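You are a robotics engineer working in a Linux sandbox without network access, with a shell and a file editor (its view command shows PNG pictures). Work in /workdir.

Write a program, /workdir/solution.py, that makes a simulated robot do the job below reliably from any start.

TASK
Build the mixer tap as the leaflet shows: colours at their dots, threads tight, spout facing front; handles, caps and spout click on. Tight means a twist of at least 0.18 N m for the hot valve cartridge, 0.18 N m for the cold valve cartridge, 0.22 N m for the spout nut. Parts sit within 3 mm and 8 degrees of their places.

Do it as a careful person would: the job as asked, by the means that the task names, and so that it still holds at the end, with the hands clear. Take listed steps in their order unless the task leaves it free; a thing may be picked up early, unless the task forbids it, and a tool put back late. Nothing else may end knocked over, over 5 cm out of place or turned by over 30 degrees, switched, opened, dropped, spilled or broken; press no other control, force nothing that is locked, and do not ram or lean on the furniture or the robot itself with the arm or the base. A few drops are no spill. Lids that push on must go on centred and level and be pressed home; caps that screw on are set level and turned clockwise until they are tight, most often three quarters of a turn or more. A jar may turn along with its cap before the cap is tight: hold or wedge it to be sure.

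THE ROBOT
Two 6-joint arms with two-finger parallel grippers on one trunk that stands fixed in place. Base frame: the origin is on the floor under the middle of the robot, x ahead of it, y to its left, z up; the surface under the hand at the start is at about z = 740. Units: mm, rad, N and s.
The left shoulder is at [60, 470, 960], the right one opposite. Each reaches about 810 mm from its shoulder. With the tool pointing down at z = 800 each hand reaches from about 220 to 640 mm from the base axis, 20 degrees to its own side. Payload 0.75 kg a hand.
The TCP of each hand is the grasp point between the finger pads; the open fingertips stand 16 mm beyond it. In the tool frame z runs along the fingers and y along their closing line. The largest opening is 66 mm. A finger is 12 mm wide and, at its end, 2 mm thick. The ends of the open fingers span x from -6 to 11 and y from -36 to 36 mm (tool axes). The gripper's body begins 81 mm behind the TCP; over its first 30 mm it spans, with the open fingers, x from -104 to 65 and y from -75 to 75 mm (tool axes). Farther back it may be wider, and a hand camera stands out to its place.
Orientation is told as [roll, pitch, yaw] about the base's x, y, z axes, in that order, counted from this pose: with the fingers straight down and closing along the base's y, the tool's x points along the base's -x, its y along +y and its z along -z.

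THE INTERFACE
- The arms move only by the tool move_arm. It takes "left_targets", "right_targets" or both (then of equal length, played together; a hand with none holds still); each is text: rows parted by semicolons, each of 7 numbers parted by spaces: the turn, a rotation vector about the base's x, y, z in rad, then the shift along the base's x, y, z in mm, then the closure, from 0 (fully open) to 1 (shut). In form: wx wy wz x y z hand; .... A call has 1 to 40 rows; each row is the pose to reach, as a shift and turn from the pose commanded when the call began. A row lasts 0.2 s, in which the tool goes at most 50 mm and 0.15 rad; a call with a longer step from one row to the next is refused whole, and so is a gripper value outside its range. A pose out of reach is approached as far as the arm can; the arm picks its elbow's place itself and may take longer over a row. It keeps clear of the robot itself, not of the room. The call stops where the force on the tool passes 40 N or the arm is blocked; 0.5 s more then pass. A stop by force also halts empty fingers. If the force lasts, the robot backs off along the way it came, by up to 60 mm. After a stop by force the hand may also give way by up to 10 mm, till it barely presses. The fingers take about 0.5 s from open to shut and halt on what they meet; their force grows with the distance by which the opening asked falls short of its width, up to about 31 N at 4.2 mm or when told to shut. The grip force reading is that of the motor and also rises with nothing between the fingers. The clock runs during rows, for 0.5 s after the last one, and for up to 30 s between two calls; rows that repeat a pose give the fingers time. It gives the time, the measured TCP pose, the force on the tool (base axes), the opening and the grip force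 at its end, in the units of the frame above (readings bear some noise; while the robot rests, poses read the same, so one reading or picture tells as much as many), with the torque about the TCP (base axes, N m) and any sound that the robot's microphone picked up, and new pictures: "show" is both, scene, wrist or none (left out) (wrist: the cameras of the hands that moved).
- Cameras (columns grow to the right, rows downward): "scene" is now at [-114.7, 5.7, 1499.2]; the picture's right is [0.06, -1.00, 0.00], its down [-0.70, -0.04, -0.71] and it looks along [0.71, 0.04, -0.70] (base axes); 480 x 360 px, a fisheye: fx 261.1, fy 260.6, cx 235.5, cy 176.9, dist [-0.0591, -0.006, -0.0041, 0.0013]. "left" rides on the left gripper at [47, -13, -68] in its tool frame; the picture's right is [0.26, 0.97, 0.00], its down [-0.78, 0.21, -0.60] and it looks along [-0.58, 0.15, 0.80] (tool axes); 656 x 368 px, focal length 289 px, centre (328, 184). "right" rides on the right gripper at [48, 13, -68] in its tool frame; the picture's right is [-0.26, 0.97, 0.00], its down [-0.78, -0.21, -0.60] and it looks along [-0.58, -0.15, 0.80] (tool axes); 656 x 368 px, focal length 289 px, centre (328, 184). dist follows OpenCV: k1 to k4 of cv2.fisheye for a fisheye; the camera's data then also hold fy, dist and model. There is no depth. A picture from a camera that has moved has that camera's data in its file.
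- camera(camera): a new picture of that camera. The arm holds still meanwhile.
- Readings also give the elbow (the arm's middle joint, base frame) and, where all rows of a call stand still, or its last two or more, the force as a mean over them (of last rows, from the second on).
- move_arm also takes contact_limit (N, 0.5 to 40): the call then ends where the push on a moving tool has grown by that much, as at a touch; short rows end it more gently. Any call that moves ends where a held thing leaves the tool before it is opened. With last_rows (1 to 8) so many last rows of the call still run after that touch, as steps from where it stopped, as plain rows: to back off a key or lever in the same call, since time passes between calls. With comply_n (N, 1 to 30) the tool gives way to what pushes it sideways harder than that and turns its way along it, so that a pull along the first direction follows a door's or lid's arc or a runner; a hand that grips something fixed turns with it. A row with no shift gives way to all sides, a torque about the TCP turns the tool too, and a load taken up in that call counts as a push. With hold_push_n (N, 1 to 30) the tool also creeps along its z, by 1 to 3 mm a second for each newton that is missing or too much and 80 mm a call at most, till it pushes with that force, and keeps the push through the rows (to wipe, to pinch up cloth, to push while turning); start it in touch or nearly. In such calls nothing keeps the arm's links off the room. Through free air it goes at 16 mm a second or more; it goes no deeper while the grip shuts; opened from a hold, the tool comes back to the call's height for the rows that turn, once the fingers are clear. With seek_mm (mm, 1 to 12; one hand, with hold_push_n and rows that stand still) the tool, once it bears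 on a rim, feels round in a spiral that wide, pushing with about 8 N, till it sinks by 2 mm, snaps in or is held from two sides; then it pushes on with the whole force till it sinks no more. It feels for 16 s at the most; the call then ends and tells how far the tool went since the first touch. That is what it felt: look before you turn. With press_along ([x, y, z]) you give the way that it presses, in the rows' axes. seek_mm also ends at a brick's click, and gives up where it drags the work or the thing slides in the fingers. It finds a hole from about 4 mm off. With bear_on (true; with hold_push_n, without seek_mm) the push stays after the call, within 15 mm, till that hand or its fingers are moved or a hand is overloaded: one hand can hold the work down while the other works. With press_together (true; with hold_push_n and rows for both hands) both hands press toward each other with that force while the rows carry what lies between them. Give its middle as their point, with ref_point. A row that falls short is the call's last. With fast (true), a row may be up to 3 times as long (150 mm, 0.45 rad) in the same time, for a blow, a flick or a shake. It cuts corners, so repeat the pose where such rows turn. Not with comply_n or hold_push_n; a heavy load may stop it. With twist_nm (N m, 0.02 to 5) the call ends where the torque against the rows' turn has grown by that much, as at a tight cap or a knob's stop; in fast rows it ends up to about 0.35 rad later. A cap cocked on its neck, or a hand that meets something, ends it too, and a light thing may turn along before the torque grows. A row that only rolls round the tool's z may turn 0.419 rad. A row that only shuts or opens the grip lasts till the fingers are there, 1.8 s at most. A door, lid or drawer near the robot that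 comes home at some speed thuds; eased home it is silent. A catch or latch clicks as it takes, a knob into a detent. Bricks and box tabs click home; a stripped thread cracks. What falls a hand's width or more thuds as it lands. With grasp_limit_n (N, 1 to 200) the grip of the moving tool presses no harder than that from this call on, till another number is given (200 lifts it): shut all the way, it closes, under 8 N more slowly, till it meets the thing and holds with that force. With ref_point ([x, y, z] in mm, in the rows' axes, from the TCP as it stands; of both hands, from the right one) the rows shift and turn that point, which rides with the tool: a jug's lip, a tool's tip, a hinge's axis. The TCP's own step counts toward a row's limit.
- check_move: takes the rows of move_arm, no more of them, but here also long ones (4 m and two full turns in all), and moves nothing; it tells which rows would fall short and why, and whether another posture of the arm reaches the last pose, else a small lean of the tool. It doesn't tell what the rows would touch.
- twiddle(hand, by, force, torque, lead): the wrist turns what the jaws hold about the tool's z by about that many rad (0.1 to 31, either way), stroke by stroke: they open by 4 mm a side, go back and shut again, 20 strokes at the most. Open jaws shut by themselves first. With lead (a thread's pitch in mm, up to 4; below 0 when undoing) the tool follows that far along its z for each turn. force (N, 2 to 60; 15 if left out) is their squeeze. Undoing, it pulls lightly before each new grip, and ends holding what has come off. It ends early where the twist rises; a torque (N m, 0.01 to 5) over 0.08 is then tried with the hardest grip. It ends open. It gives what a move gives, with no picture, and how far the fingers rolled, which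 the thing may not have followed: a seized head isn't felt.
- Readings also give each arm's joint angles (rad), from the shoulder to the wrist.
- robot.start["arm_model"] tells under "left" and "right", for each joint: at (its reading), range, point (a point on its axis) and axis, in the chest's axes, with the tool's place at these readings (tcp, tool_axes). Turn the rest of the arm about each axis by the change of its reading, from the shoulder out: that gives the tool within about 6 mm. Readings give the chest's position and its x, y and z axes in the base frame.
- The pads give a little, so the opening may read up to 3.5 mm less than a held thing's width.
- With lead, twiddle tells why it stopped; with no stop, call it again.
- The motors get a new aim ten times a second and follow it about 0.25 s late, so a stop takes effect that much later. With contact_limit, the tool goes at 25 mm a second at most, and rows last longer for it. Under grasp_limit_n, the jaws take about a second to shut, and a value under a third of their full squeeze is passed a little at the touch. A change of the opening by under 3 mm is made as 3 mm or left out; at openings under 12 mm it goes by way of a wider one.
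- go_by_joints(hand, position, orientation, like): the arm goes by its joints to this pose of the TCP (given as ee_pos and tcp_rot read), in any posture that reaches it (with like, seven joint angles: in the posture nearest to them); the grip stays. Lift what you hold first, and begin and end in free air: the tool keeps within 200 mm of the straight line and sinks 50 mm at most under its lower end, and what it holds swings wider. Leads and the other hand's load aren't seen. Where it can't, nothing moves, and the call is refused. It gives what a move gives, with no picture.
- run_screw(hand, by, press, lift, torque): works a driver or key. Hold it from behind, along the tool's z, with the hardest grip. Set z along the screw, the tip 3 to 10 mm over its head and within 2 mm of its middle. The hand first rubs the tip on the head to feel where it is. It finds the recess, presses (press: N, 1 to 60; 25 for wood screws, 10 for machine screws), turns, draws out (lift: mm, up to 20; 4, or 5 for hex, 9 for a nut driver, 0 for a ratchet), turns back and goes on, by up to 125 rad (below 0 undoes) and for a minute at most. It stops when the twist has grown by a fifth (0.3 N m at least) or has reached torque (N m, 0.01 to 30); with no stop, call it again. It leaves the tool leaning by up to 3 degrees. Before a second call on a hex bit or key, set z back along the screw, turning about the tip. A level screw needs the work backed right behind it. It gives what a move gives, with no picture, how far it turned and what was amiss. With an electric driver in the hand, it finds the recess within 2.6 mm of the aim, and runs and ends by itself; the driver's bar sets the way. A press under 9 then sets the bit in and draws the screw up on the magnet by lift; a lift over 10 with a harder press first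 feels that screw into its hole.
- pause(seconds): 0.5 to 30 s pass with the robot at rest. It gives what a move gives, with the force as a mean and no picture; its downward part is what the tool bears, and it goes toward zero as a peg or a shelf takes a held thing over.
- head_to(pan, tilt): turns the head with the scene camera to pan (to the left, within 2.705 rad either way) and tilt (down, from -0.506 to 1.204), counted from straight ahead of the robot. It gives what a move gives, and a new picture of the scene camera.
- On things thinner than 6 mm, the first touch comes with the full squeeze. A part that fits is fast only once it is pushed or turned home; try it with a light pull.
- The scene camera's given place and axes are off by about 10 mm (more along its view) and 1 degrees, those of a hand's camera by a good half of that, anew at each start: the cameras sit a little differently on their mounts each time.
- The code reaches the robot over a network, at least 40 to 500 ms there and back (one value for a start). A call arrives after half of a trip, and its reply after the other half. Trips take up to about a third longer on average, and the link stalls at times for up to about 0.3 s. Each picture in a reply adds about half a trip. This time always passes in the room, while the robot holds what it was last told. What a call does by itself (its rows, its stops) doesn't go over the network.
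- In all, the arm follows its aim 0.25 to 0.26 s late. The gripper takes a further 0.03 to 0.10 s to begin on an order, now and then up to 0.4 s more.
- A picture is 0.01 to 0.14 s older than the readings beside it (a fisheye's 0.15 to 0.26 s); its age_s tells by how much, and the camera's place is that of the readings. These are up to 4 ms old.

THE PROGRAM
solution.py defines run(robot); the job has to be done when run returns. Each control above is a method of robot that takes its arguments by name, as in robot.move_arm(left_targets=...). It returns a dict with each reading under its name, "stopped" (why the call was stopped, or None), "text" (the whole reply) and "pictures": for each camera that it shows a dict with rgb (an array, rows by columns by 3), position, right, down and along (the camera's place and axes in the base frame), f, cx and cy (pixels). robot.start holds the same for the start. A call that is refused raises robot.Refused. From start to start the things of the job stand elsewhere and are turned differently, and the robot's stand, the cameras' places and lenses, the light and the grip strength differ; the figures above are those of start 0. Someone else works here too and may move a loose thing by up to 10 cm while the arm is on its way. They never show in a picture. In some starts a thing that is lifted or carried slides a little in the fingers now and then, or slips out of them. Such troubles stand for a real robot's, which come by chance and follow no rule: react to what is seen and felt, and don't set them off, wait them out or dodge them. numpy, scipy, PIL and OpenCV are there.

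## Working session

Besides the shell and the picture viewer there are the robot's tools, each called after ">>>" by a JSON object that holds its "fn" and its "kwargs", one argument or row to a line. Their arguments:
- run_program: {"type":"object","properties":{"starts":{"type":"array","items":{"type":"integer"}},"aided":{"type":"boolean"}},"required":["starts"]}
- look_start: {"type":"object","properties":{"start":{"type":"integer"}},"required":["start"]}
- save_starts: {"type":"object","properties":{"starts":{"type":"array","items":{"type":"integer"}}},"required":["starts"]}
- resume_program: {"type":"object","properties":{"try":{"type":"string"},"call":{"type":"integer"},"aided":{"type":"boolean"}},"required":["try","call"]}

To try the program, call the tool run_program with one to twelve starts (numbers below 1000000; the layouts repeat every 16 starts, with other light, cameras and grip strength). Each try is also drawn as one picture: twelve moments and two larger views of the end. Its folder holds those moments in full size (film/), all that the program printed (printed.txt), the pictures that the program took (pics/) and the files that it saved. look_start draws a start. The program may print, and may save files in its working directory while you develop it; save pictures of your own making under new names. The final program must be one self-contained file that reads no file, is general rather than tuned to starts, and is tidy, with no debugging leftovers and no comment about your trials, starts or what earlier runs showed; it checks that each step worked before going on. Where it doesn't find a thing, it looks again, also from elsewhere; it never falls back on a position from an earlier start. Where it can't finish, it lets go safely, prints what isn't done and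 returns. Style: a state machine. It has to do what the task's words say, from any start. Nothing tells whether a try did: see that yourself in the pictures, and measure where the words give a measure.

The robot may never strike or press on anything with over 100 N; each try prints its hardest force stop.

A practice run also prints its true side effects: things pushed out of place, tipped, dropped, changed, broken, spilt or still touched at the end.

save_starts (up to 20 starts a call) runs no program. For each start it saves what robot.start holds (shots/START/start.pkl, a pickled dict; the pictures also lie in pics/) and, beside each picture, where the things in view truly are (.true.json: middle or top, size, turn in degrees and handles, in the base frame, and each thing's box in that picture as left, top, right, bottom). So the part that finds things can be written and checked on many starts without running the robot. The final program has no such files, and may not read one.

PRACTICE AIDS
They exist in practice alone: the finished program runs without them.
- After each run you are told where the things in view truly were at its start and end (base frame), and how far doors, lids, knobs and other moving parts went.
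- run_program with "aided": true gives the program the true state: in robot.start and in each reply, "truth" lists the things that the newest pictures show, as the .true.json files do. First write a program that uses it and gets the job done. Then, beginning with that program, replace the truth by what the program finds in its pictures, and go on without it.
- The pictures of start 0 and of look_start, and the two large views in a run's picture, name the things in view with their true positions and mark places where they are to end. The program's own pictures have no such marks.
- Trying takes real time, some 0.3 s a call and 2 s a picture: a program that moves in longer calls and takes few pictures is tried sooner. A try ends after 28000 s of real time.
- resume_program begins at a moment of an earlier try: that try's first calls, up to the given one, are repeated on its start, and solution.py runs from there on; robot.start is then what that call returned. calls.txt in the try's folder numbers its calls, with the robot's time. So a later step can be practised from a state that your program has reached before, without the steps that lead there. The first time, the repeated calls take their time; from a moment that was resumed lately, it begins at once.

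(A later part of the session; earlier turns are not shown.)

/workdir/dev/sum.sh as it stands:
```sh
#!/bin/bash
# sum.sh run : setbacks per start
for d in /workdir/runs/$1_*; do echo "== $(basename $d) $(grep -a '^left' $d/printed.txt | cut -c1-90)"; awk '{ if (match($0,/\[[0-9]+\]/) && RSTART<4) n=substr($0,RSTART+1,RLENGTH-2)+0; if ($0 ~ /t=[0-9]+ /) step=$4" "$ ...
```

>>> {"fn": "run_program", "kwargs": {
  "starts": [108,109,110,111,112,113,114,115,116,117,118,119],
  "aided": true
}}

```text
start 108: the program ran to its end; ended at 1685 s after 907 calls; force stops 0; side effects: none; picture: runs/077_start108/film.png
truly, at the start (base frame, mm): valve seal middle [280.0, 255.0, 743.0], turned -86.0 degrees; chrome shroud middle [300.0, 158.0, 759.0], turned -143.0 degrees; chrome shroud middle [337.0, -252.0, 759.0], turned 60.0 degrees; nylon gland ring middle [631.0, 63.0, 743.0], turned -85.0 degrees; spout nut middle [644.0, -70.0, 750.0], turned -36.0 degrees; swan neck spout middle [539.0, -260.0, 835.0], turned -90.0 degrees; hot valve cartridge middle [409.0, 181.0, 753.0], turned 144.0 degrees; cold valve cartridge middle [645.0, 319.0, 753.0], turned 150.0 degrees; hot cross handle middle [392.0, 362.0, 755.0], turned 72.0 degrees; cold cross handle middle [356.0, -62.0, 755.0], turned -60.0 degrees; hot index cap middle [672.0, 260.0, 746.0], turned -119.0 degrees; cold index cap middle [421.0, 71.0, 746.0], turned -4.0 degrees
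truly, at the end (base frame, mm): chrome shroud middle [490.0, 126.0, 801.0], turned -94.0 degrees; chrome shroud middle [490.0, -25.0, 801.0], turned -130.0 degrees; spout nut middle [490.0, 50.0, 798.0], turned -58.0 degrees; swan neck spout middle [451.0, 49.0, 865.0], turned -89.0 degrees; hot cross handle middle [490.0, 126.0, 841.0], turned -90.0 degrees; cold cross handle middle [490.0, -26.0, 841.0], turned 0.0 degrees; cold index cap middle [490.0, -26.0, 856.0], turned -54.0 degrees
left [] clock 1685
real 1051 cpu 68 calls 907

start 109: the program ran to its end; ended at 2082 s after 1126 calls; force stops 0; side effects: none; picture: runs/077_start109/film.png
truly, at the start (base frame, mm): valve seal middle [505.0, -176.0, 743.0], turned -157.0 degrees; chrome shroud middle [365.0, 98.0, 759.0], turned -44.0 degrees; valve seal middle [305.0, -213.0, 743.0], turned 99.0 degrees; chrome shroud middle [474.0, -280.0, 759.0], turned 16.0 degrees; nylon gland ring middle [648.0, 129.0, 743.0], turned 132.0 degrees; spout nut middle [663.0, -112.0, 750.0], turned -142.0 degrees; swan neck spout middle [589.0, -310.0, 835.0], turned -90.0 degrees; hot valve cartridge middle [472.0, 369.0, 753.0], turned -176.0 degrees; cold valve cartridge middle [427.0, 195.0, 753.0], turned 95.0 degrees; hot cross handle middle [598.0, 405.0, 755.0], turned -8.0 degrees; cold cross handle middle [355.0, -95.0, 755.0], turned 118.0 degrees; hot index cap middle [517.0, 240.0, 746.0], turned -15.0 degrees; cold index cap middle [681.0, -241.0, 746.0], turned 48.0 degrees
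truly, at the end (base frame, mm): valve seal middle [540.0, -75.0, 790.0], turned -102.0 degrees; chrome shroud middle [365.0, 98.0, 759.0], turned -44.0 degrees; chrome shroud middle [474.0, -280.0, 759.0], turned 16.0 degrees; nylon gland ring middle [540.0, 1.0, 801.0], turned 112.0 degrees; spout nut middle [540.0, 0.0, 798.0], turned 166.0 degrees; swan neck spout middle [589.0, -310.0, 835.0], turned -90.0 degrees; hot valve cartridge middle [540.0, 76.0, 809.0], turned 97.0 degrees; cold valve cartridge middle [540.0, -76.0, 809.0], turned 144.0 degrees; hot cross handle middle [598.0, 405.0, 755.0], turned -8.0 degrees; cold cross handle middle [355.0, -95.0, 755.0], turned 118.0 degrees; cold index cap middle [681.0, -241.0, 746.0], turned 48.0 degrees
left ['nut', 'shroud', 'shroud', 'red handle', 'blue handle', 'red cap', 'blue cap', 'spout'] clock 2082
real 1211 cpu 50 calls 1126

start 110: the program ran to its end; ended at 1528 s after 845 calls; force stops 0; side effects: none; picture: runs/077_start110/film.png
truly, at the start (base frame, mm): valve seal middle [400.0, 0.0, 743.0], turned 89.0 degrees; chrome shroud middle [610.0, -65.0, 759.0], turned -65.0 degrees; valve seal middle [570.0, -323.0, 743.0], turned 57.0 degrees; chrome shroud middle [579.0, -237.0, 759.0], turned -39.0 degrees; nylon gland ring middle [488.0, 151.0, 743.0], turned 107.0 degrees; spout nut middle [307.0, -150.0, 750.0], turned -124.0 degrees; swan neck spout middle [539.0, -460.0, 835.0], turned -90.0 degrees; hot valve cartridge middle [294.0, 51.0, 753.0], turned 46.0 degrees; cold valve cartridge middle [586.0, 16.0, 753.0], turned 168.0 degrees; hot cross handle middle [356.0, 258.0, 755.0], turned -152.0 degrees; cold cross handle middle [283.0, -243.0, 755.0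], turned -36.0 degrees; hot index cap middle [366.0, -182.0, 746.0], turned 108.0 degrees; cold index cap middle [472.0, -392.0, 746.0], turned 178.0 degrees
truly, at the end (base frame, mm): chrome shroud middle [490.0, -225.0, 801.0], turned -55.0 degrees; chrome shroud middle [491.0, -74.0, 801.0], turned -38.0 degrees; spout nut middle [490.0, -150.0, 798.0], turned -158.0 degrees; swan neck spout middle [451.0, -150.0, 865.0], turned -89.0 degrees; hot cross handle middle [490.0, -74.0, 841.0], turned -180.0 degrees; cold cross handle middle [490.0, -226.0, 841.0], turned 0.0 degrees
left [] clock 1528
real 982 cpu 79 calls 845

start 111: the program ran to its end; ended at 1008 s after 375 calls; force stops 0; side effects: none; picture: runs/077_start111/film.png
truly, at the start (base frame, mm): valve seal middle [378.0, 36.0, 743.0], turned 108.0 degrees; chrome shroud middle [298.0, 95.0, 759.0], turned 149.0 degrees; valve seal middle [301.0, -34.0, 743.0], turned 15.0 degrees; chrome shroud middle [391.0, -33.0, 759.0], turned -132.0 degrees; nylon gland ring middle [570.0, -210.0, 743.0], turned 58.0 degrees; spout nut middle [585.0, -118.0, 750.0], turned -178.0 degrees; swan neck spout middle [539.0, -310.0, 835.0], turned -90.0 degrees; hot valve cartridge middle [307.0, 247.0, 753.0], turned -75.0 degrees; cold valve cartridge middle [574.0, 36.0, 753.0], turned -152.0 degrees; hot cross handle middle [611.0, 196.0, 755.0], turned 134.0 degrees; cold cross handle middle [322.0, -141.0, 755.0], turned 75.0 degrees; hot index cap middle [599.0, 276.0, 746.0], turned -13.0 degrees; cold index cap middle [637.0, -227.0, 746.0], turned -115.0 degrees
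truly, at the end (base frame, mm): valve seal middle [490.0, 76.0, 790.0], turned 120.0 degrees; chrome shroud middle [298.0, 95.0, 759.0], turned 149.0 degrees; valve seal middle [490.0, -76.0, 790.0], turned -3.0 degrees; chrome shroud middle [391.0, -33.0, 759.0], turned -132.0 degrees; nylon gland ring middle [570.0, -210.0, 743.0], turned 58.0 degrees; spout nut middle [585.0, -118.0, 750.0], turned -178.0 degrees; swan neck spout middle [539.0, -310.0, 835.0], turned -90.0 degrees; hot valve cartridge middle [490.0, 76.0, 809.0], turned 165.0 degrees; cold valve cartridge middle [619.0, -33.0, 754.0], turned -157.0 degrees; hot cross handle middle [611.0, 196.0, 755.0], turned 134.0 degrees; cold cross handle middle [322.0, -141.0, 755.0], turned 75.0 degrees; cold index cap middle [637.0, -227.0, 746.0], turned -115.0 degrees
left ['blue cartridge', 'gland ring', 'nut', 'shroud', 'shroud', 'red handle', 'blue handle', 'red cap', 'blue cap', 'spout'] clock 1008
real 611 cpu 87 calls 375

start 112: the program ran to its end; ended at 1667 s after 851 calls; force stops 0; side effects: none; picture: runs/077_start112/film.png
truly, at the start (base frame, mm): valve seal middle [314.0, 230.0, 743.0], turned -159.0 degrees; chrome shroud middle [598.0, 248.0, 759.0], turned -87.0 degrees; valve seal middle [335.0, 144.0, 743.0], turned 151.0 degrees; chrome shroud middle [291.0, -142.0, 759.0], turned -52.0 degrees; nylon gland ring middle [474.0, 325.0, 743.0], turned 135.0 degrees; spout nut middle [617.0, -309.0, 750.0], turned -172.0 degrees; swan neck spout middle [539.0, -210.0, 835.0], turned -90.0 degrees; hot valve cartridge middle [645.0, 377.0, 753.0], turned 123.0 degrees; cold valve cartridge middle [414.0, 149.0, 757.0], turned 141.0 degrees; hot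 cross handle middle [644.0, 101.0, 755.0], turned -165.0 degrees; cold cross handle middle [334.0, -47.0, 755.0], turned 126.0 degrees; hot index cap middle [459.0, 435.0, 746.0], turned 106.0 degrees; cold index cap middle [370.0, 92.0, 746.0], turned -59.0 degrees
truly, at the end (base frame, mm): chrome shroud middle [491.0, 176.0, 801.0], turned -98.0 degrees; chrome shroud middle [491.0, 24.0, 801.0], turned 107.0 degrees; spout nut middle [490.0, 100.0, 798.0], turned -113.0 degrees; swan neck spout middle [451.0, 99.0, 865.0], turned -89.0 degrees; hot cross handle middle [490.0, 176.0, 841.0], turned -88.0 degrees; cold cross handle middle [490.0, 24.0, 841.0], turned 180.0 degrees; cold index cap middle [490.0, 24.0, 856.0], turned -122.0 degrees
left [] clock 1667
real 1043 cpu 69 calls 851

start 113: the program ran to its end; ended at 1850 s after 864 calls; force stops 0; side effects: none; picture: runs/077_start113/film.png
truly, at the start (base frame, mm): valve seal middle [601.0, -165.0, 743.0], turned 35.0 degrees; chrome shroud middle [371.0, -180.0, 759.0], turned 60.0 degrees; chrome shroud middle [626.0, -240.0, 759.0], turned -161.0 degrees; nylon gland ring middle [337.0, -379.0, 743.0], turned 126.0 degrees; spout nut middle [496.0, -343.0, 750.0], turned -104.0 degrees; swan neck spout middle [539.0, -460.0, 835.0], turned -90.0 degrees; hot valve cartridge middle [324.0, 174.0, 753.0], turned 149.0 degrees; cold valve cartridge middle [263.0, 84.0, 753.0], turned -32.0 degrees; hot cross handle middle [435.0, 252.0, 755.0], turned 9.0 degrees; cold cross handle middle [602.0, -363.0, 755.0], turned 38.0 degrees; cold index cap middle [669.0, -352.0, 746.0], turned 79.0 degrees
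truly, at the end (base frame, mm): chrome shroud middle [490.0, -74.0, 801.0], turned -20.0 degrees; chrome shroud middle [490.0, -226.0, 801.0], turned -111.0 degrees; spout nut middle [490.0, -150.0, 798.0], turned -111.0 degrees; swan neck spout middle [451.0, -151.0, 865.0], turned -89.0 degrees; hot cross handle middle [490.0, -74.0, 841.0], turned 0.0 degrees; cold cross handle middle [490.0, -226.0, 841.0], turned 0.0 degrees; hot index cap middle [490.0, -74.0, 856.0], turned -79.0 degrees
left [] clock 1850
real 1116 cpu 64 calls 864

start 114: the program ran to its end; ended at 2059 s after 1004 calls; force stops 0; side effects: none; picture: runs/077_start114/film.png
truly, at the start (base frame, mm): valve seal middle [429.0, 345.0, 743.0], turned 142.0 degrees; chrome shroud middle [647.0, 362.0, 759.0], turned -46.0 degrees; valve seal middle [426.0, -137.0, 743.0], turned 47.0 degrees; chrome shroud middle [369.0, -253.0, 759.0], turned 178.0 degrees; nylon gland ring middle [520.0, -179.0, 743.0], turned -3.0 degrees; spout nut middle [698.0, -201.0, 750.0], turned -91.0 degrees; swan neck spout middle [539.0, -260.0, 835.0], turned -90.0 degrees; hot valve cartridge middle [445.0, 434.0, 753.0], turned 127.0 degrees; cold valve cartridge middle [506.0, 208.0, 753.0], turned 150.0 degrees; hot cross handle middle [333.0, 200.0, 755.0], turned -49.0 degrees; cold cross handle middle [283.0, -227.0, 755.0], turned -32.0 degrees; hot index cap middle [590.0, 57.0, 746.0], turned -103.0 degrees; cold index cap middle [599.0, -54.0, 746.0], turned -41.0 degrees
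truly, at the end (base frame, mm): chrome shroud middle [490.0, 126.0, 801.0], turned -86.0 degrees; chrome shroud middle [490.0, -26.0, 801.0], turned -2.0 degrees; spout nut middle [490.0, 50.0, 798.0], turned -94.0 degrees; swan neck spout middle [539.0, -260.0, 835.0], turned -90.0 degrees; hot cross handle middle [490.0, 126.0, 841.0], turned 180.0 degrees; cold cross handle middle [490.0, -26.0, 841.0], turned 180.0 degrees; hot index cap middle [490.0, 126.0, 856.0], turned -119.0 degrees; cold index cap middle [658.0, -12.0, 746.0], turned -40.0 degrees
left ['blue cap', 'spout'] clock 2059
real 1241 cpu 105 calls 1004

start 115: the program ran to its end; ended at 1840 s after 873 calls; force stops 0; side effects: none; picture: runs/077_start115/film.png
truly, at the start (base frame, mm): valve seal middle [289.0, 185.0, 743.0], turned 174.0 degrees; chrome shroud middle [312.0, 5.0, 759.0], turned -98.0 degrees; valve seal middle [393.0, 41.0, 743.0], turned 17.0 degrees; chrome shroud middle [427.0, -182.0, 759.0], turned -141.0 degrees; spout nut middle [367.0, 149.0, 750.0], turned -75.0 degrees; swan neck spout middle [539.0, -260.0, 835.0], turned -90.0 degrees; hot valve cartridge middle [595.0, 383.0, 753.0], turned 85.0 degrees; cold valve cartridge middle [577.0, 21.0, 753.0], turned 3.0 degrees; hot cross handle middle [624.0, 150.0, 755.0], turned -142.0 degrees; cold cross handle middle [287.0, -266.0, 755.0], turned -20.0 degrees; hot index cap middle [627.0, 225.0, 746.0], turned -112.0 degrees; cold index cap middle [527.0, -165.0, 746.0], turned 125.0 degrees
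truly, at the end (base frame, mm): chrome shroud middle [491.0, 126.0, 801.0], turned -78.0 degrees; chrome shroud middle [490.0, -26.0, 801.0], turned 29.0 degrees; spout nut middle [490.0, 50.0, 798.0], turned 133.0 degrees; swan neck spout middle [451.0, 49.0, 865.0], turned -88.0 degrees; hot cross handle middle [490.0, 126.0, 841.0], turned -180.0 degrees; cold cross handle middle [490.0, -26.0, 841.0], turned -180.0 degrees; hot index cap middle [490.0, 126.0, 856.0], turned -132.0 degrees
left [] clock 1840
real 1114 cpu 76 calls 873

start 116: the program ran to its end; ended at 1454 s after 816 calls; force stops 0; side effects: none; picture: runs/077_start116/film.png
truly, at the start (base frame, mm): chrome shroud middle [427.0, 458.0, 759.0], turned 64.0 degrees; valve seal middle [604.0, 140.0, 743.0], turned -167.0 degrees; chrome shroud middle [441.0, -91.0, 759.0], turned 30.0 degrees; nylon gland ring middle [432.0, 335.0, 743.0], turned -37.0 degrees; spout nut middle [353.0, 205.0, 750.0], turned -152.0 degrees; swan neck spout middle [539.0, -160.0, 835.0], turned -90.0 degrees; hot valve cartridge middle [406.0, 89.0, 753.0], turned 13.0 degrees; cold valve cartridge middle [610.0, 436.0, 753.0], turned 131.0 degrees; hot cross handle middle [316.0, 439.0, 755.0], turned 5.0 degrees; cold cross handle middle [575.0, -44.0, 755.0], turned 0.0 degrees; hot index cap middle [373.0, 299.0, 746.0], turned -135.0 degrees; cold index cap middle [369.0, 102.0, 746.0], turned 8.0 degrees
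truly, at the end (base frame, mm): chrome shroud middle [490.0, 226.0, 801.0], turned 47.0 degrees; chrome shroud middle [490.0, 74.0, 801.0], turned 9.0 degrees; spout nut middle [490.0, 150.0, 798.0], turned -168.0 degrees; swan neck spout middle [451.0, 150.0, 865.0], turned -90.0 degrees; hot cross handle middle [490.0, 226.0, 841.0], turned 0.0 degrees; cold cross handle middle [490.0, 74.0, 841.0], turned -1.0 degrees; cold index cap middle [490.0, 74.0, 856.0], turned 68.0 degrees
left [] clock 1454
real 942 cpu 70 calls 816

start 117: the program ran to its end; ended at 1917 s after 950 calls; force stops 0; side effects: none; picture: runs/077_start117/film.png
truly, at the start (base frame, mm): valve seal middle [296.0, 253.0, 743.0], turned -82.0 degrees; chrome shroud middle [367.0, 87.0, 759.0], turned -93.0 degrees; valve seal middle [289.0, 192.0, 743.0], turned -33.0 degrees; chrome shroud middle [462.0, -120.0, 759.0], turned -122.0 degrees; nylon gland ring middle [566.0, 31.0, 743.0], turned -162.0 degrees; spout nut middle [297.0, 71.0, 750.0], turned -52.0 degrees; swan neck spout middle [539.0, -210.0, 835.0], turned -90.0 degrees; hot valve cartridge middle [323.0, 330.0, 753.0], turned -32.0 degrees; cold valve cartridge middle [646.0, 146.0, 753.0], turned 145.0 degrees; hot cross handle middle [638.0, 375.0, 755.0], turned 45.0 degrees; cold cross handle middle [326.0, -154.0, 755.0], turned -151.0 degrees; hot index cap middle [529.0, 511.0, 746.0], turned 36.0 degrees
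truly, at the end (base frame, mm): chrome shroud middle [491.0, 176.0, 801.0], turned -73.0 degrees; chrome shroud middle [490.0, 24.0, 801.0], turned -61.0 degrees; spout nut middle [490.0, 100.0, 798.0], turned -96.0 degrees; swan neck spout middle [451.0, 99.0, 865.0], turned -89.0 degrees; hot cross handle middle [490.0, 176.0, 841.0], turned 0.0 degrees; cold cross handle middle [490.0, 24.0, 841.0], turned 1.0 degrees; cold index cap middle [490.0, 24.0, 856.0], turned 43.0 degrees
left [] clock 1917
real 1195 cpu 89 calls 950

start 118: the program ran to its end; ended at 1816 s after 968 calls; force stops 0; side effects: none; picture: runs/077_start118/film.png
truly, at the start (base frame, mm): valve seal middle [573.0, 165.0, 743.0], turned -28.0 degrees; chrome shroud middle [439.0, 282.0, 759.0], turned 96.0 degrees; valve seal middle [325.0, -18.0, 743.0], turned -123.0 degrees; chrome shroud middle [482.0, -199.0, 759.0], turned 45.0 degrees; nylon gland ring middle [368.0, 86.0, 743.0], turned -171.0 degrees; spout nut middle [645.0, 105.0, 750.0], turned 173.0 degrees; swan neck spout middle [539.0, -310.0, 835.0], turned -90.0 degrees; hot valve cartridge middle [308.0, 104.0, 753.0], turned -139.0 degrees; cold valve cartridge middle [372.0, 219.0, 753.0], turned 75.0 degrees; hot cross handle middle [667.0, 306.0, 755.0], turned 137.0 degrees; cold cross handle middle [287.0, -253.0, 755.0], turned 136.0 degrees; hot index cap middle [589.0, -6.0, 746.0], turned -49.0 degrees; cold index cap middle [623.0, -420.0, 746.0], turned 91.0 degrees
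truly, at the end (base frame, mm): chrome shroud middle [491.0, 75.0, 801.0], turned 15.0 degrees; chrome shroud middle [491.0, -76.0, 801.0], turned 64.0 degrees; spout nut middle [490.0, 0.0, 798.0], turned 162.0 degrees; swan neck spout middle [451.0, 0.0, 865.0], turned -89.0 degrees; hot cross handle middle [490.0, 76.0, 841.0], turned 90.0 degrees; cold cross handle middle [490.0, -76.0, 841.0], turned 0.0 degrees; hot index cap middle [490.0, 76.0, 856.0], turned 171.0 degrees; cold index cap middle [490.0, -76.0, 856.0], turned 132.0 degrees
left [] clock 1816
real 1111 cpu 67 calls 968

start 119: the program ran to its end; ended at 1939 s after 890 calls; force stops 0; side effects: none; picture: runs/077_start119/film.png
truly, at the start (base frame, mm): chrome shroud middle [549.0, 184.0, 759.0], turned 38.0 degrees; valve seal middle [351.0, -116.0, 743.0], turned 22.0 degrees; chrome shroud middle [511.0, -94.0, 759.0], turned 134.0 degrees; spout nut middle [587.0, -137.0, 750.0], turned 96.0 degrees; swan neck spout middle [489.0, -260.0, 835.0], turned -90.0 degrees; hot valve cartridge middle [319.0, 97.0, 753.0], turned 3.0 degrees; cold valve cartridge middle [298.0, 259.0, 753.0], turned -9.0 degrees; hot cross handle middle [282.0, 388.0, 755.0], turned 84.0 degrees; cold cross handle middle [425.0, -155.0, 755.0], turned 180.0 degrees; cold index cap middle [393.0, -232.0, 746.0], turned -34.0 degrees; leaflet middle [723.0, 119.0, 873.0], turned -91.0 degrees
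truly, at the end (base frame, mm): chrome shroud middle [441.0, 126.0, 801.0], turned 29.0 degrees; chrome shroud middle [440.0, -26.0, 801.0], turned -176.0 degrees; spout nut middle [440.0, 50.0, 798.0], turned 99.0 degrees; swan neck spout middle [401.0, 49.0, 865.0], turned -89.0 degrees; hot cross handle middle [440.0, 126.0, 841.0], turned 1.0 degrees; cold cross handle middle [440.0, -26.0, 841.0], turned -90.0 degrees; hot index cap middle [440.0, 126.0, 856.0], turned 131.0 degrees; cold index cap middle [440.0, -26.0, 856.0], turned 106.0 degrees
left [] clock 1939
real 1184 cpu 76 calls 890
```

```bash
cd /workdir && N=12 dev/sum.sh 077; cat dev/lo.sh dev/brief.sh
```

```text
== 077_start108 left [] clock 1685
 277 (blue cartridge) INSERT: the blue cartridge does not go in
== 077_start109 left ['nut', 'shroud', 'shroud', 'red handle', 'blue handle', 'red cap', 'blue cap', 'spou
 1019 (nut ) SCREW: the nut does not get tight
   x14
== 077_start110 left [] clock 1528
 91 (red cartridge) FETCH: the red cartridge is not where it was
== 077_start111 left ['blue cartridge', 'gland ring', 'nut', 'shroud', 'shroud', 'red handle', 'blue handl
 43 (seal ) FETCH: the blue cartridge is not where it was
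 262 (blue cartridge) CHOOSE: neither hand can get the blue cartridge to its place
   x15
== 077_start112 left [] clock 1667
 95 (red cartridge) FETCH: the red cartridge is not where it was
 694 (red handle) INSERT: the red handle does not go in
== 077_start113 left [] clock 1850
 701 (red handle) INSERT: the red handle does not go in
== 077_start114 left ['blue cap', 'spout'] clock 2059
 86 (seal ) INSPECT: the seal does not sit on the tap
 525 (nut ) FETCH: the right arm was stopped: stopped in row 4 (right hand): the held thing left the tool
 903 (blue cap) FETCH: the blue cap is not where it was
 910 (blue cap) CHOOSE: neither hand can get the blue cap to its place
   x14
== 077_start115 left [] clock 1840
== 077_start116 left [] clock 1454
== 077_start117 left [] clock 1917
 66 (seal ) FETCH: the left hand did not get to its place
   x3
== 077_start118 left [] clock 1816
== 077_start119 left [] clock 1939
 130 (red cartridge) INSERT: the red cartridge does not go in
 293 (blue cartridge) INSERT: the blue cartridge does not go in
   x3
#!/bin/bash
# lo.sh run from to
awk -v a=$2 -v b=${3:-99999} '{ if (match($0,/\[[0-9]+\]/) && RSTART<4) n=substr($0,RSTART+1,RLENGTH-2)+0; if (n>=a && n<=b) print }' /workdir/runs/$1/out.txt | grep -av "^Not done" | sed 's/  */ /g' | cut -c1-${W:-210}
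#!/bin/bash
# brief.sh run from to : plans, finds and setbacks only
/workdir/dev/lo.sh $1 $2 $3 | grep -a "DROP\|plan\|found\|^[A-Z_]*: \|truth\|heard\|LAY_DOWN\|close" | sed 's/ cpu.*//; s/the commanded.*//' | cut -c1-${W:-150} | awk '{k=$0; gsub(/\[[0-9]+\] /,"",k); if (k==p) {c++} else {if (c) print "   x" c+1; c=0; print}; p=k}'
```

```bash
cd /workdir && cat src/60_planner.py
```

```text
# ---------------------------------------------------------------- choosing arms, grips and ways

NOTCH = 10 * DEG
ROLLS = np.array([0, 10, -10, 20, -20, 27, -27, 33, -33]) * DEG
RELAY_COST = 3.0
NO_LOAD = np.zeros((0, 3))
TRUNK = Thing('trunk', pose())

Choice = namedtuple('Choice', 'cost tool', defaults=(np.inf, None))
Move = namedtuple('Move', 'cost arm thing pick put target fits', defaults=(np.inf,) + (None,) * 6)
Stroke = namedtuple('Stroke', 'cost arm lean turns', defaults=(np.inf, None, 0, ()))


def cheapest(options, nothing):
    return min([nothing, *options], key=lambda option: option.cost)


def grasp(kind, place, turn, lean):
    """The tool pose that holds a part, turned about the part's axis and leaning against it."""
    axes = place[:3, :3] @ attitude(turn, lean)
    middle = apply(place, kind.middle)
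    depth = kind.grip.depth if upright(place) else min(6, 1.5 * kind.grip.depth, middle[2] - TABLE - 2) - 8 * abs(axes[2, 1])
    return pose(middle - axes @ pad_point(axes, max(depth, 1)), axes)


def peering(arm, tool):
    """A pose like another from which the camera looks well down: the hand dips, and the wrist rises in its place."""
    dip = ry(max(0, np.arccos(-(tool @ inv(arm.eye))[2, 2]) - 60 * DEG))
    dipped = tool @ pose(HAND * (dip @ UP - UP), dip)
    return raised(dipped, tool[2, 3] - dipped[2, 3])


def yaw_between(kind, place, target):
    """The turn about its axis that takes a part from the target to a place, and the share that is no symmetry."""
    axes = target[:3, :3].T @ place[:3, :3]
    turn = np.arctan2(axes[1, 0] - axes[0, 1], axes[0, 0] + axes[1, 1])
    return turn, 0.0 if kind.symmetry == ROUND else wrap(turn, 2 * np.pi / kind.symmetry)


def seated(held, target, like):
    """The tool pose that has the held part at the target, turned as nearly as may be like another pose."""
    turn, excess = yaw_between(held.kind, like @ held.place, target)
    return target @ pose(rotation=rz(turn - excess)) @ inv(held.place)


class Planner:
    """Weighs the poses of an arm by its reach and by how clear it stays of a set of things."""

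    def __init__(self, things, arms=(), shunned=(), daring=0):
        self.things, self.arms, self.shunned, self.daring = things, arms, shunned, daring

    def gaps(self, points, limit):
        """The gaps between some points and each thing that comes within a limit of them."""
        gaps = [limit]
        for thing in self.things:
            near = points[((points - thing.middle) ** 2).sum(1) < (thing.kind.extent + limit) ** 2]
            if len(near):
                gaps.append(thing.distance(near).min() + self.daring)
        return np.minimum(gaps, limit)

    def berth(self, arm, q, gripper):
        """The gap that the gripper leaves to the table and to the robot's own body."""
        gap, read = apply(arm.tool_at(q), HOUSING)[:, 2].min() - TABLE, forward(q, arm.sign)
        return gap if read[0, 3] > 460 else min(gap, TRUNK.distance(apply(read, gripper)).min())

    def clearance(self, arm, q, opening, load=NO_LOAD):
        """The least gap that the gripper, the forearm and what is held leave."""
        gripper = np.vstack([HOUSING, fingers(opening), load])
        points = apply(arm.tool_at(q), np.vstack([gripper, forearm(q, arm.sign)]))
        return min(self.gaps(points, 25).min(), self.berth(arm, q, gripper))

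    @staticmethod
    def strain(arm, tool):
        """The cost of a pose for the arm itself: a stretched elbow and a straight wrist steer badly."""
        if norm(tool[:3, 3] - HAND * tool[:3, 2] - shoulder(arm.sign)) > 650:
            return np.inf
        q = arm.joints_for(tool)
        bend = q[2] - ELBOW_OFFSET
        if bend < .3 or (q < JOINT_LOW + JOINT_MARGIN).any() or (q > JOINT_HIGH - JOINT_MARGIN).any():
            return np.inf
        return 8 * max(0, .9 - bend) ** 2 + 6 * max(0, .8 - q[4]) ** 2 + .1 * q[3] ** 2 + .03 * q[5] ** 2

    def effort(self, arm, tool):
        """The cost of working in a pose: a leaning hand gives way, most of all when it leans aside."""
        leaning = tool[:3, 2] @ rz(arm.radial(tool[:3, 3]))
        return self.strain(arm, tool) + 1.5 * leaning[0] ** 2 + 4 * leaning[1] ** 2

    def approach(self, arm, tool, opening, room=4):
        """A pose on the way to another from which the camera sees what is before the fingers, if there is room."""
        for back, up in (38, 12), (25, 25), (12, 38), (60, 10):
            start = raised(tool @ pose(-back * UP), up)
            if all(self.clearance(arm, arm.joints_for(raised(start, height)), opening) > room for height in (0, 30, 60, 90)):
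                return start
        return None

    def opening(self, tool, part):
        """How wide to open the fingers for a part: where it is cramped, they share the room that there is."""
        gap = self.gaps(apply(tool, fingers(part.kind.opening)), 5 + self.daring).min() - self.daring
        return part.kind.opening - min(5 - gap, 4)

    def crowding(self, arm, tool, part):
        """The cost of how near to other things the open hand comes on its way to a part."""
        q = arm.joints_for(tool)
        bulk = apply(tool, np.vstack([HOUSING, forearm(q, arm.sign)]))
        wide = np.r_[self.gaps(bulk, 20), min(self.berth(arm, q, HOUSING), 20)]
        if min(wide.min() - 4, part.distance(bulk).min() - 3) < 0:
            return np.inf
        opening = self.opening(tool, part)
        tips = apply(tool, fingers(opening))
        narrow = self.gaps(tips, 9)
        if min(narrow.min() - 1.5, part.distance(tips).min() + self.daring - 2) < 0:
            return np.inf
        start = Planner(self.things + [part], daring=self.daring).approach(arm, tool, opening)
        if start is None or any(self.clearance(arm, arm.joints_for(raised(tool, up)), opening) < 3 for up in (25, 60)):
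            return np.inf
        cramp = (part.kind.opening - opening) / 4
        return 8 * ((1 - wide / 20) ** 2).sum() + 8 * ((1 - narrow / 9) ** 2).sum() + cramp + self.strain(arm, start) / 4

    @staticmethod
    def best(tools, floors, surcharge, limit=np.inf):
        """The cheapest of some poses, whose costs are their floors and a surcharge that is slow to reckon."""
        choice = Choice()
        for index in np.argsort(floors):
            if floors[index] >= min(choice.cost, limit):
                break
            choice = cheapest([Choice(floors[index] + surcharge(tools[index]), tools[index])], choice)
        return choice

    def vantage(self, arm, target, distance, swing=0.0):
        """A pose from which the camera sees the target from about above, swung that far from straight ahead."""
        tools, floors = [], []
        for turn in range(-40, 41, 20):
            for lean in range(-10, 51, 10):
                tools.append(arm.viewpoint(target, arm.radial(target) + swing + turn * DEG, lean * DEG, distance))
                floors.append(self.strain(arm, tools[-1]) + 2 * (turn / 40) ** 2 + (lean / 20) ** 2)
        return self.best(tools, floors, lambda tool: 0 if self.clearance(arm, arm.joints_for(tool), OPENING) > 20 else np.inf)

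    def hold(self, part, stance, limit=np.inf):
        """The best tool pose for an arm, a lean against a part's axis and a turn about it, both in degrees."""
        arm, lean, turn = stance
        if part.kind.symmetry == ROUND and not level(part.place):
            turns = bearing(-part.place[2, :3] * np.sign(lean)) + ROLLS
        else:
            turns = np.arange(turn, turn + 360, 360 / part.kind.symmetry) * DEG
        tools = [grasp(part.kind, part.place, turn, lean * DEG) for turn in turns
                 if part.place[2, :3] @ attitude(turn, lean * DEG)[:, 2] < (-.55 if part.on_table else -.17)]
        floors = [self.effort(arm, tool) + 12 * tool[2, 1] ** 2 + self.distrust(tool) for tool in tools]
        return self.best(tools, floors, lambda tool: self.crowding(arm, tool, part), limit)

    def holds(self, part, spacing, limit=np.inf):
        """The stances in which a part can be held with their best poses, the cheapest first."""
        turns = {ROUND: [0], 4: [45], 1: [*range(-110, -69, 10), *range(70, 111, 10)]}[part.kind.symmetry]
        found = [(stance, self.hold(part, stance, limit)) for stance in product(self.arms, range(-180, 180, spacing), turns)]
        return sorted((entry for entry in found if entry[1].tool is not None), key=lambda entry: entry[1].cost)

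    def distrust(self, tool):
        """The cost of a pose like those in which something went wrong."""
        return 1.5 * sum(norm(turn_of(tool @ inv(other))) < .3 for other in self.shunned)

    def ease(self, part):
        """The cost of the best way to take hold of a part."""
        return cheapest([choice for _, choice in self.holds(part, 5, 9)], Choice()).cost

    def link(self, holds, part, limit=np.inf):
        """The cheapest move that takes a part in one of some holds to a place."""
        best = Move()
        for stance, first in holds:
            if first.cost < min(best.cost, limit):
                second = self.hold(part, stance, min(best.cost, limit) - first.cost)
                best = cheapest([Move(first.cost + second.cost, stance[0], None, first.tool, second.tool, part.place)], best)
        return best

    def move(self, part, target, spots, spacing, direct):
        """The cheapest move of a part to the target, or else to a spot from which it gets there more easily."""
        if not part.kind.tilts[0] and not upright(part.place):
            return self.righting(part, spots, spacing)
        picks = self.holds(part, spacing)
        best = self.link(picks, Thing(part.name, target))._replace(fits=True) if direct else Move()
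        if picks and best.cost > picks[0][1].cost + RELAY_COST:
            puts = self.holds(Thing(part.name, target), spacing)
            for place in [place for spot in spots for place in resting_poses(part.kind, spot, part.kind.tilts[:1])]:
                between, limit = Thing(part.name, place), min(best.cost - RELAY_COST, picks[0][1].cost + 14)
                rest = self.link(puts, between, limit - picks[0][1].cost).cost
                first = self.link(picks, between, limit - rest)
                best = cheapest([first._replace(cost=first.cost + rest + RELAY_COST)], best)
        return best._replace(thing=part)

    def righting(self, part, spots, spacing):
        """A move that turns a fallen part as far back as the hand can, to let it settle by itself."""
        picks, side = self.holds(part, spacing), part.kind.tilts[1]
        ends = [(0, 0), (25, 0), *([(side, 0), (side + 15, 0)] if part.place[2, 2] < -.5 else [])]
        if all(norm((part.middle - spot)[:2]) > 40 for spot in spots[:2]):
            ends.append((np.arccos(part.place[2, 2]) / DEG, 0))
        for tilt, height in ends + [(25, 40), (85, 45)]:
            places = [raised(place, height) for spot in spots[:2] for place in resting_poses(part.kind, spot, [tilt])]
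            move = cheapest([self.link(picks, Thing(part.name, place), 14) for place in places], Move())
            if move.arm:
                return move._replace(cost=move.cost + RELAY_COST + (tilt + height) / 10, thing=part)
        return Move()

    def tug(self, part):
        """A move that pinches a part however it lies, if need be short of its middle, and pulls it into the open."""
        middle, moves = part.middle, []
        depth = np.clip(middle[2] - TABLE - 1.5, 2, 6)
        for arm, short in product(self.arms, np.array([0, .2, .35, .45]) * part.kind.grip.width):
            spot, radial = middle - short * rz(arm.radial(middle))[:, 0], arm.radial(middle)
            attitudes = [attitude(radial + turn * NOTCH, lean * DEG) for turn in range(36) for lean in range(-48, 49, 4)]
            tools = [pose(spot - axes @ pad_point(axes, depth), axes) for axes in attitudes]
            floors = [self.effort(arm, tool) + self.distrust(tool) + short for tool in tools]
            cost, pick = self.best(tools, floors, lambda tool: self.crowding(arm, tool, part))
            for shift in [*circle(60, 0, count=12), *circle(30, 0, count=12)] if cost < np.inf else ():
                way = [pose(shift * share) for share in (.3, .6, 1)]
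                after = 2 * self.effort(arm, way[-1] @ pick) - self.gaps(middle[None] + shift, 70).min() / 15
                if all(self.crowding(arm, slide @ pick, Thing(part.name, slide @ part.place)) < np.inf for slide in way):
                    moves.append(Move(cost + after, arm, part, pick, way[-1] @ pick))
        return cheapest(moves, Move())

    def pinch(self, part, direction):
        """The arm and the pose with which to close the fingers on an upright part along about that direction."""
        skews = np.array([0, 15, -15, 30, -30, 180, 195, 165, 210, 150]) * DEG
        turns, moves = bearing(direction @ part.place[:3, :3]) + np.pi / 2 + skews, []
        for arm, lean in product(self.arms, np.arange(-5, 6) * NOTCH):
            tools = [grasp(part.kind, part.place, turn, lean) for turn in turns]
            floors = [self.effort(arm, tool) + 6 * np.sin(skew) ** 2 for tool, skew in zip(tools, skews)]
            cost, tool = self.best(tools, floors, lambda tool: self.crowding(arm, tool, part))
            moves.append(Move(cost, arm, part, tool))
        return cheapest(moves, Move())

    def stroke(self, part):
        """The arm, the lean and the clockwise run of turns with which to screw a part in."""
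        turns, strokes = -NOTCH * np.arange(36), []
        for arm in self.arms:
            for lean in np.arange(-6, 7) * NOTCH:
                tools = [grasp(part.kind, part.place, turn, lean) for turn in turns]
                costs = [self.effort(arm, tool) for tool in tools]
                costs = np.tile([cost + self.crowding(arm, tool, part) if cost < 6 else np.inf
                                 for cost, tool in zip(costs, tools)], 2)
                for first in range(36):
                    for count in range(2, 19, 2):
                        run = costs[first:first + count + 1]
                        strokes.append(Stroke(run.mean() + run.max() / 2 + 20 / count, arm, lean,
                                              turns[first] - NOTCH * np.arange(count + 1)))
        return cheapest(strokes, Stroke())

    def way(self, arm, goal, load=NO_LOAD):
        """Joint angles along a way to a pose: up, across at the least height that keeps clear, and down."""
        start, ways = arm.tool, []
        low = max(start[2, 3], goal[2, 3])
        for height in low + np.array([0, 25, 50, 80, 120, 170, 230]):
            up = arm.line(raised(start, height - start[2, 3]))
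            down = arm.line(raised(goal, height - goal[2, 3]), goal)[::-1] + [arm.joints_for(goal)]
            across = list(np.linspace(up[-1], down[0], 3 + int(np.abs(down[0] - up[-1]).max() / .04)))
            gap = min(self.clearance(arm, q, max(arm.opening, arm.width), load) for q in across)
            sag = min(arm.tool_at(q)[2, 3] for q in across) - min(height, TABLE + 45)
            ways.append((min(gap, 20 + sag), up + down))
            if ways[-1][0] >= 18:
                break
        gap, path = max(ways, key=lambda way: way[0])
        if gap < 4:
            raise Setback(f'the {arm.side} arm has no clear way')
        return path
```

```bash
cd /workdir && W=260 dev/lo.sh 077_start109 640 1030 | grep -av "fit see_body" | head -90
```

```text
 [645] stroke z-0.6 6 4 
 [653] stroke z-0.2 5 14 
 [661] stroke z-0.1 14 2(xy1.6) 
 [674] stroke z1.3 8 14 
 [683] stroke z-1.0 13 13 
 [691] stroke z0.2 1 12 
 [700] stroke z-0.9 10 11 
 [708] stroke z-0.6 16 12 
 [718] stroke z-1.2 4(xy1.6) 4 
 [726] stroke z-1.4 0 4(xy1.6) 
 [734] stroke z0.2 13 3 
 [742] stroke z0.7 4 0 
 [751] stroke z-1.0 12 11 
 [760] stroke z0.0 10 13 
 [769] stroke z0.6 8 4 
 [778] stroke z-2.3 19 7 
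 [787] stroke z-0.5 16 2 
 [797] stroke z0.7 16 1 
 [806] stroke z-0.6 20(xy1.8) 0 
 [814] stroke z-1.9 25 1(xy1.9) 
 [823] stroke z-1.0 21 0(xy1.6) 
 [833] stroke z-0.0 24(xy1.9) 9(xy2.7) 
 [841] stroke z-0.0 9 7 
 [851] stroke z0.4 15(xy1.6) 2 
 [860] stroke z-2.6 14 3(xy3.2) 
 [869] stroke z-0.7 20(xy1.9) 0(xy1.6) 
 [878] stroke z-1.3 14 3(xy1.6) 
 [888] stroke z-1.2 22(xy2.2) 0(xy1.8) 
 [896] stroke z0.6 13(xy2.2) 6(xy2.5) 
 [905] stroke z0.4 9(xy1.7) 7 
 [914] stroke z0.7 7(xy1.9) 4(xy1.8) 
 [923] stroke z-0.2 6(xy1.9) 5(z1.4) 
 [932] stroke z-0.9 12(xy2.3) 3(xy1.9) 
 [941] stroke z0.8 15(xy2.3) 1(xy2.3) 
 [951] stroke z-1.0 2(xy1.6) 9(xy2.2) 
 [959] stroke z0.4 0(xy2.5) 3 
 [969] stroke z-0.2 5(xy2.5) 3(xy1.8) 
 [978] stroke z-1.1 1(xy1.7) 8(xy2.1) 
 [988] stroke z0.5 5(xy2.2) 7(xy2.4) 
 [997] stroke z-2.1 0(xy2.4) 1(xy2.5) 
 [1006] stroke z-0.9 1(xy1.6) 1(xy2.1) SCREW: the nut does not get tight
[1011] t=1878 RECOVER nut
[1013] t=1882 INSPECT nut
 [1015] fit measure 0.85 46 r[-0.3 0.3 0. ] t[-0.1 -0.4 0.8]
 [1017] fit measure 0.94 48 r[-0.1 -0.1 0. ] t[-0.1 0.1 0.1]
 measured nut (array([-0. , 0.1, 0. ]), array([0.1, 0.1, 0.1]))
 truth [('spout nut', [540.0, 0.0, 798.0], 0, 166.0)]
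[1017] t=1887 SCREW nut
SCREW: the nut does not get tight
[1019] t=1891 RECOVER nut
[1021] t=1895 INSPECT nut
 [1023] fit measure 0.84 46 r[-0.2 0.1 0. ] t[-0. -0.5 0.6]
 [1025] fit measure 0.94 47 r[ 0. -0.3 0. ] t[-0. 0.1 0. ]
 measured nut (array([ 0. , -0.2, 0. ]), array([ 0.2, 0.1, -0.1]))
 truth [('spout nut', [540.0, 0.0, 798.0], 0, 166.0)]
[1025] t=1901 SCREW nut
SCREW: the nut does not get tight
[1027] t=1905 RECOVER nut
[1029] t=1909 INSPECT nut
```

```bash
cd /workdir && dev/brief.sh 077_start111 0 290 | head -50; echo; dev/brief.sh 077_start114 890 930 | head -30
```

```text
 [22] found [('gland ring', [560.0, -187.0, 744.0])] 0.2
 [26] found [('red cap', [596.0, 297.0, 745.0])] 3.4
 [28] found [('red cartridge', [305.0, 265.0, 753.0])] 1.1
 [30] found [('red handle', [607.0, 216.0, 759.0])] 2.4
 [32] found [('shroud', [292.0, 120.0, 766.0]), ('shroud', [383.0, -8.0, 766.0]), ('seal', [371.0, 60.0, 744.0])] 0.4
 [34] found [('blue cartridge', [560.0, 53.0, 753.0])] 1.1
 [36] found [('blue handle', [312.0, -116.0, 760.0]), ('seal', [293.0, -9.0, 744.0])] 1.1
 [39] found [('blue cap', [626.0, -207.0, 745.0]), ('nut', [575.0, -98.0, 753.0])] 1.4
 plan left 17.1 at [560. 53. 753.] pick h26 l-2 put h-72 l-2 to [251. 89. 753.]
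FETCH: the blue cartridge is not where it was
 [49] found [('blue cartridge', [608.0, -7.0, 753.0])] 0.9
 plan left 0.5 at [371. 60. 744.] pick h-50 l10 put h-41 l10 to [484. 98. 790.]
 [57] close w 14.4
 truth [('valve seal', [490.0, 76.0, 790.0], 0, 122.0), ('valve seal', [301.0, -34.0, 743.0], 0, 15.0)]
 plan right 0.5 at [293. -9. 744.] pick h60 l10 put h39 l10 to [482. -54. 790.]
 [87] close w 14.4
 truth [('valve seal', [490.0, 76.0, 790.0], 0, 122.0), ('valve seal', [490.0, -76.0, 790.0], 0, -3.0)]
 plan left 3.7 at [305. 265. 753.] pick h105 l-39 put h-1 l50 to [484. 98. 783.]
 [111] close w 25.5
 truth [('hot valve cartridge', [490.0, 76.0, 814.0], 0, 179.0), ('cold valve cartridge', [619.0, -33.0, 754.0], 90, -157.0)]
 truth [('hot valve cartridge', [490.0, 76.0, 809.0], 0, 165.0), ('cold valve cartridge', [619.0, -33.0, 754.0], 90, -157.0)]
CHOOSE: neither hand can get the blue cartridge to its place
 [268] found [('blue cartridge', [608.0, -7.0, 753.0])] 1.1
 [270] found [('nut', [575.0, -98.0, 753.0])] 0.2
CHOOSE: neither hand can get the blue cartridge to its place
 [277] found [('blue cartridge', [608.0, -7.0, 753.0])] 1.1
 [279] found [('nut', [575.0, -98.0, 753.0])] 0.2
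CHOOSE: neither hand can get the blue cartridge to its place
 [285] found [('blue cartridge', [608.0, -7.0, 753.0])] 1.1
 [287] found [('nut', [575.0, -98.0, 753.0])] 0.2
CHOOSE: neither hand can get the blue cartridge to its place

 [892] ~~ heard: snap
 truth [('hot index cap', [490.0, 126.0, 856.0], 0, -119.0), ('cold index cap', [599.0, -54.0, 746.0], 0, -41.0)]
 plan right 5.7 at [579. -66. 745.] pick h70 l40 put h10 l40 to [471. -38. 852.]
FETCH: the blue cap is not where it was
 [910] found [('blue cap', [638.0, -23.0, 745.0])] 1.0
CHOOSE: neither hand can get the blue cap to its place
 [917] found [('blue cap', [638.0, -23.0, 745.0])] 1.0
CHOOSE: neither hand can get the blue cap to its place
 [924] found [('blue cap', [638.0, -23.0, 745.0])] 1.1
CHOOSE: neither hand can get the blue cap to its place
```

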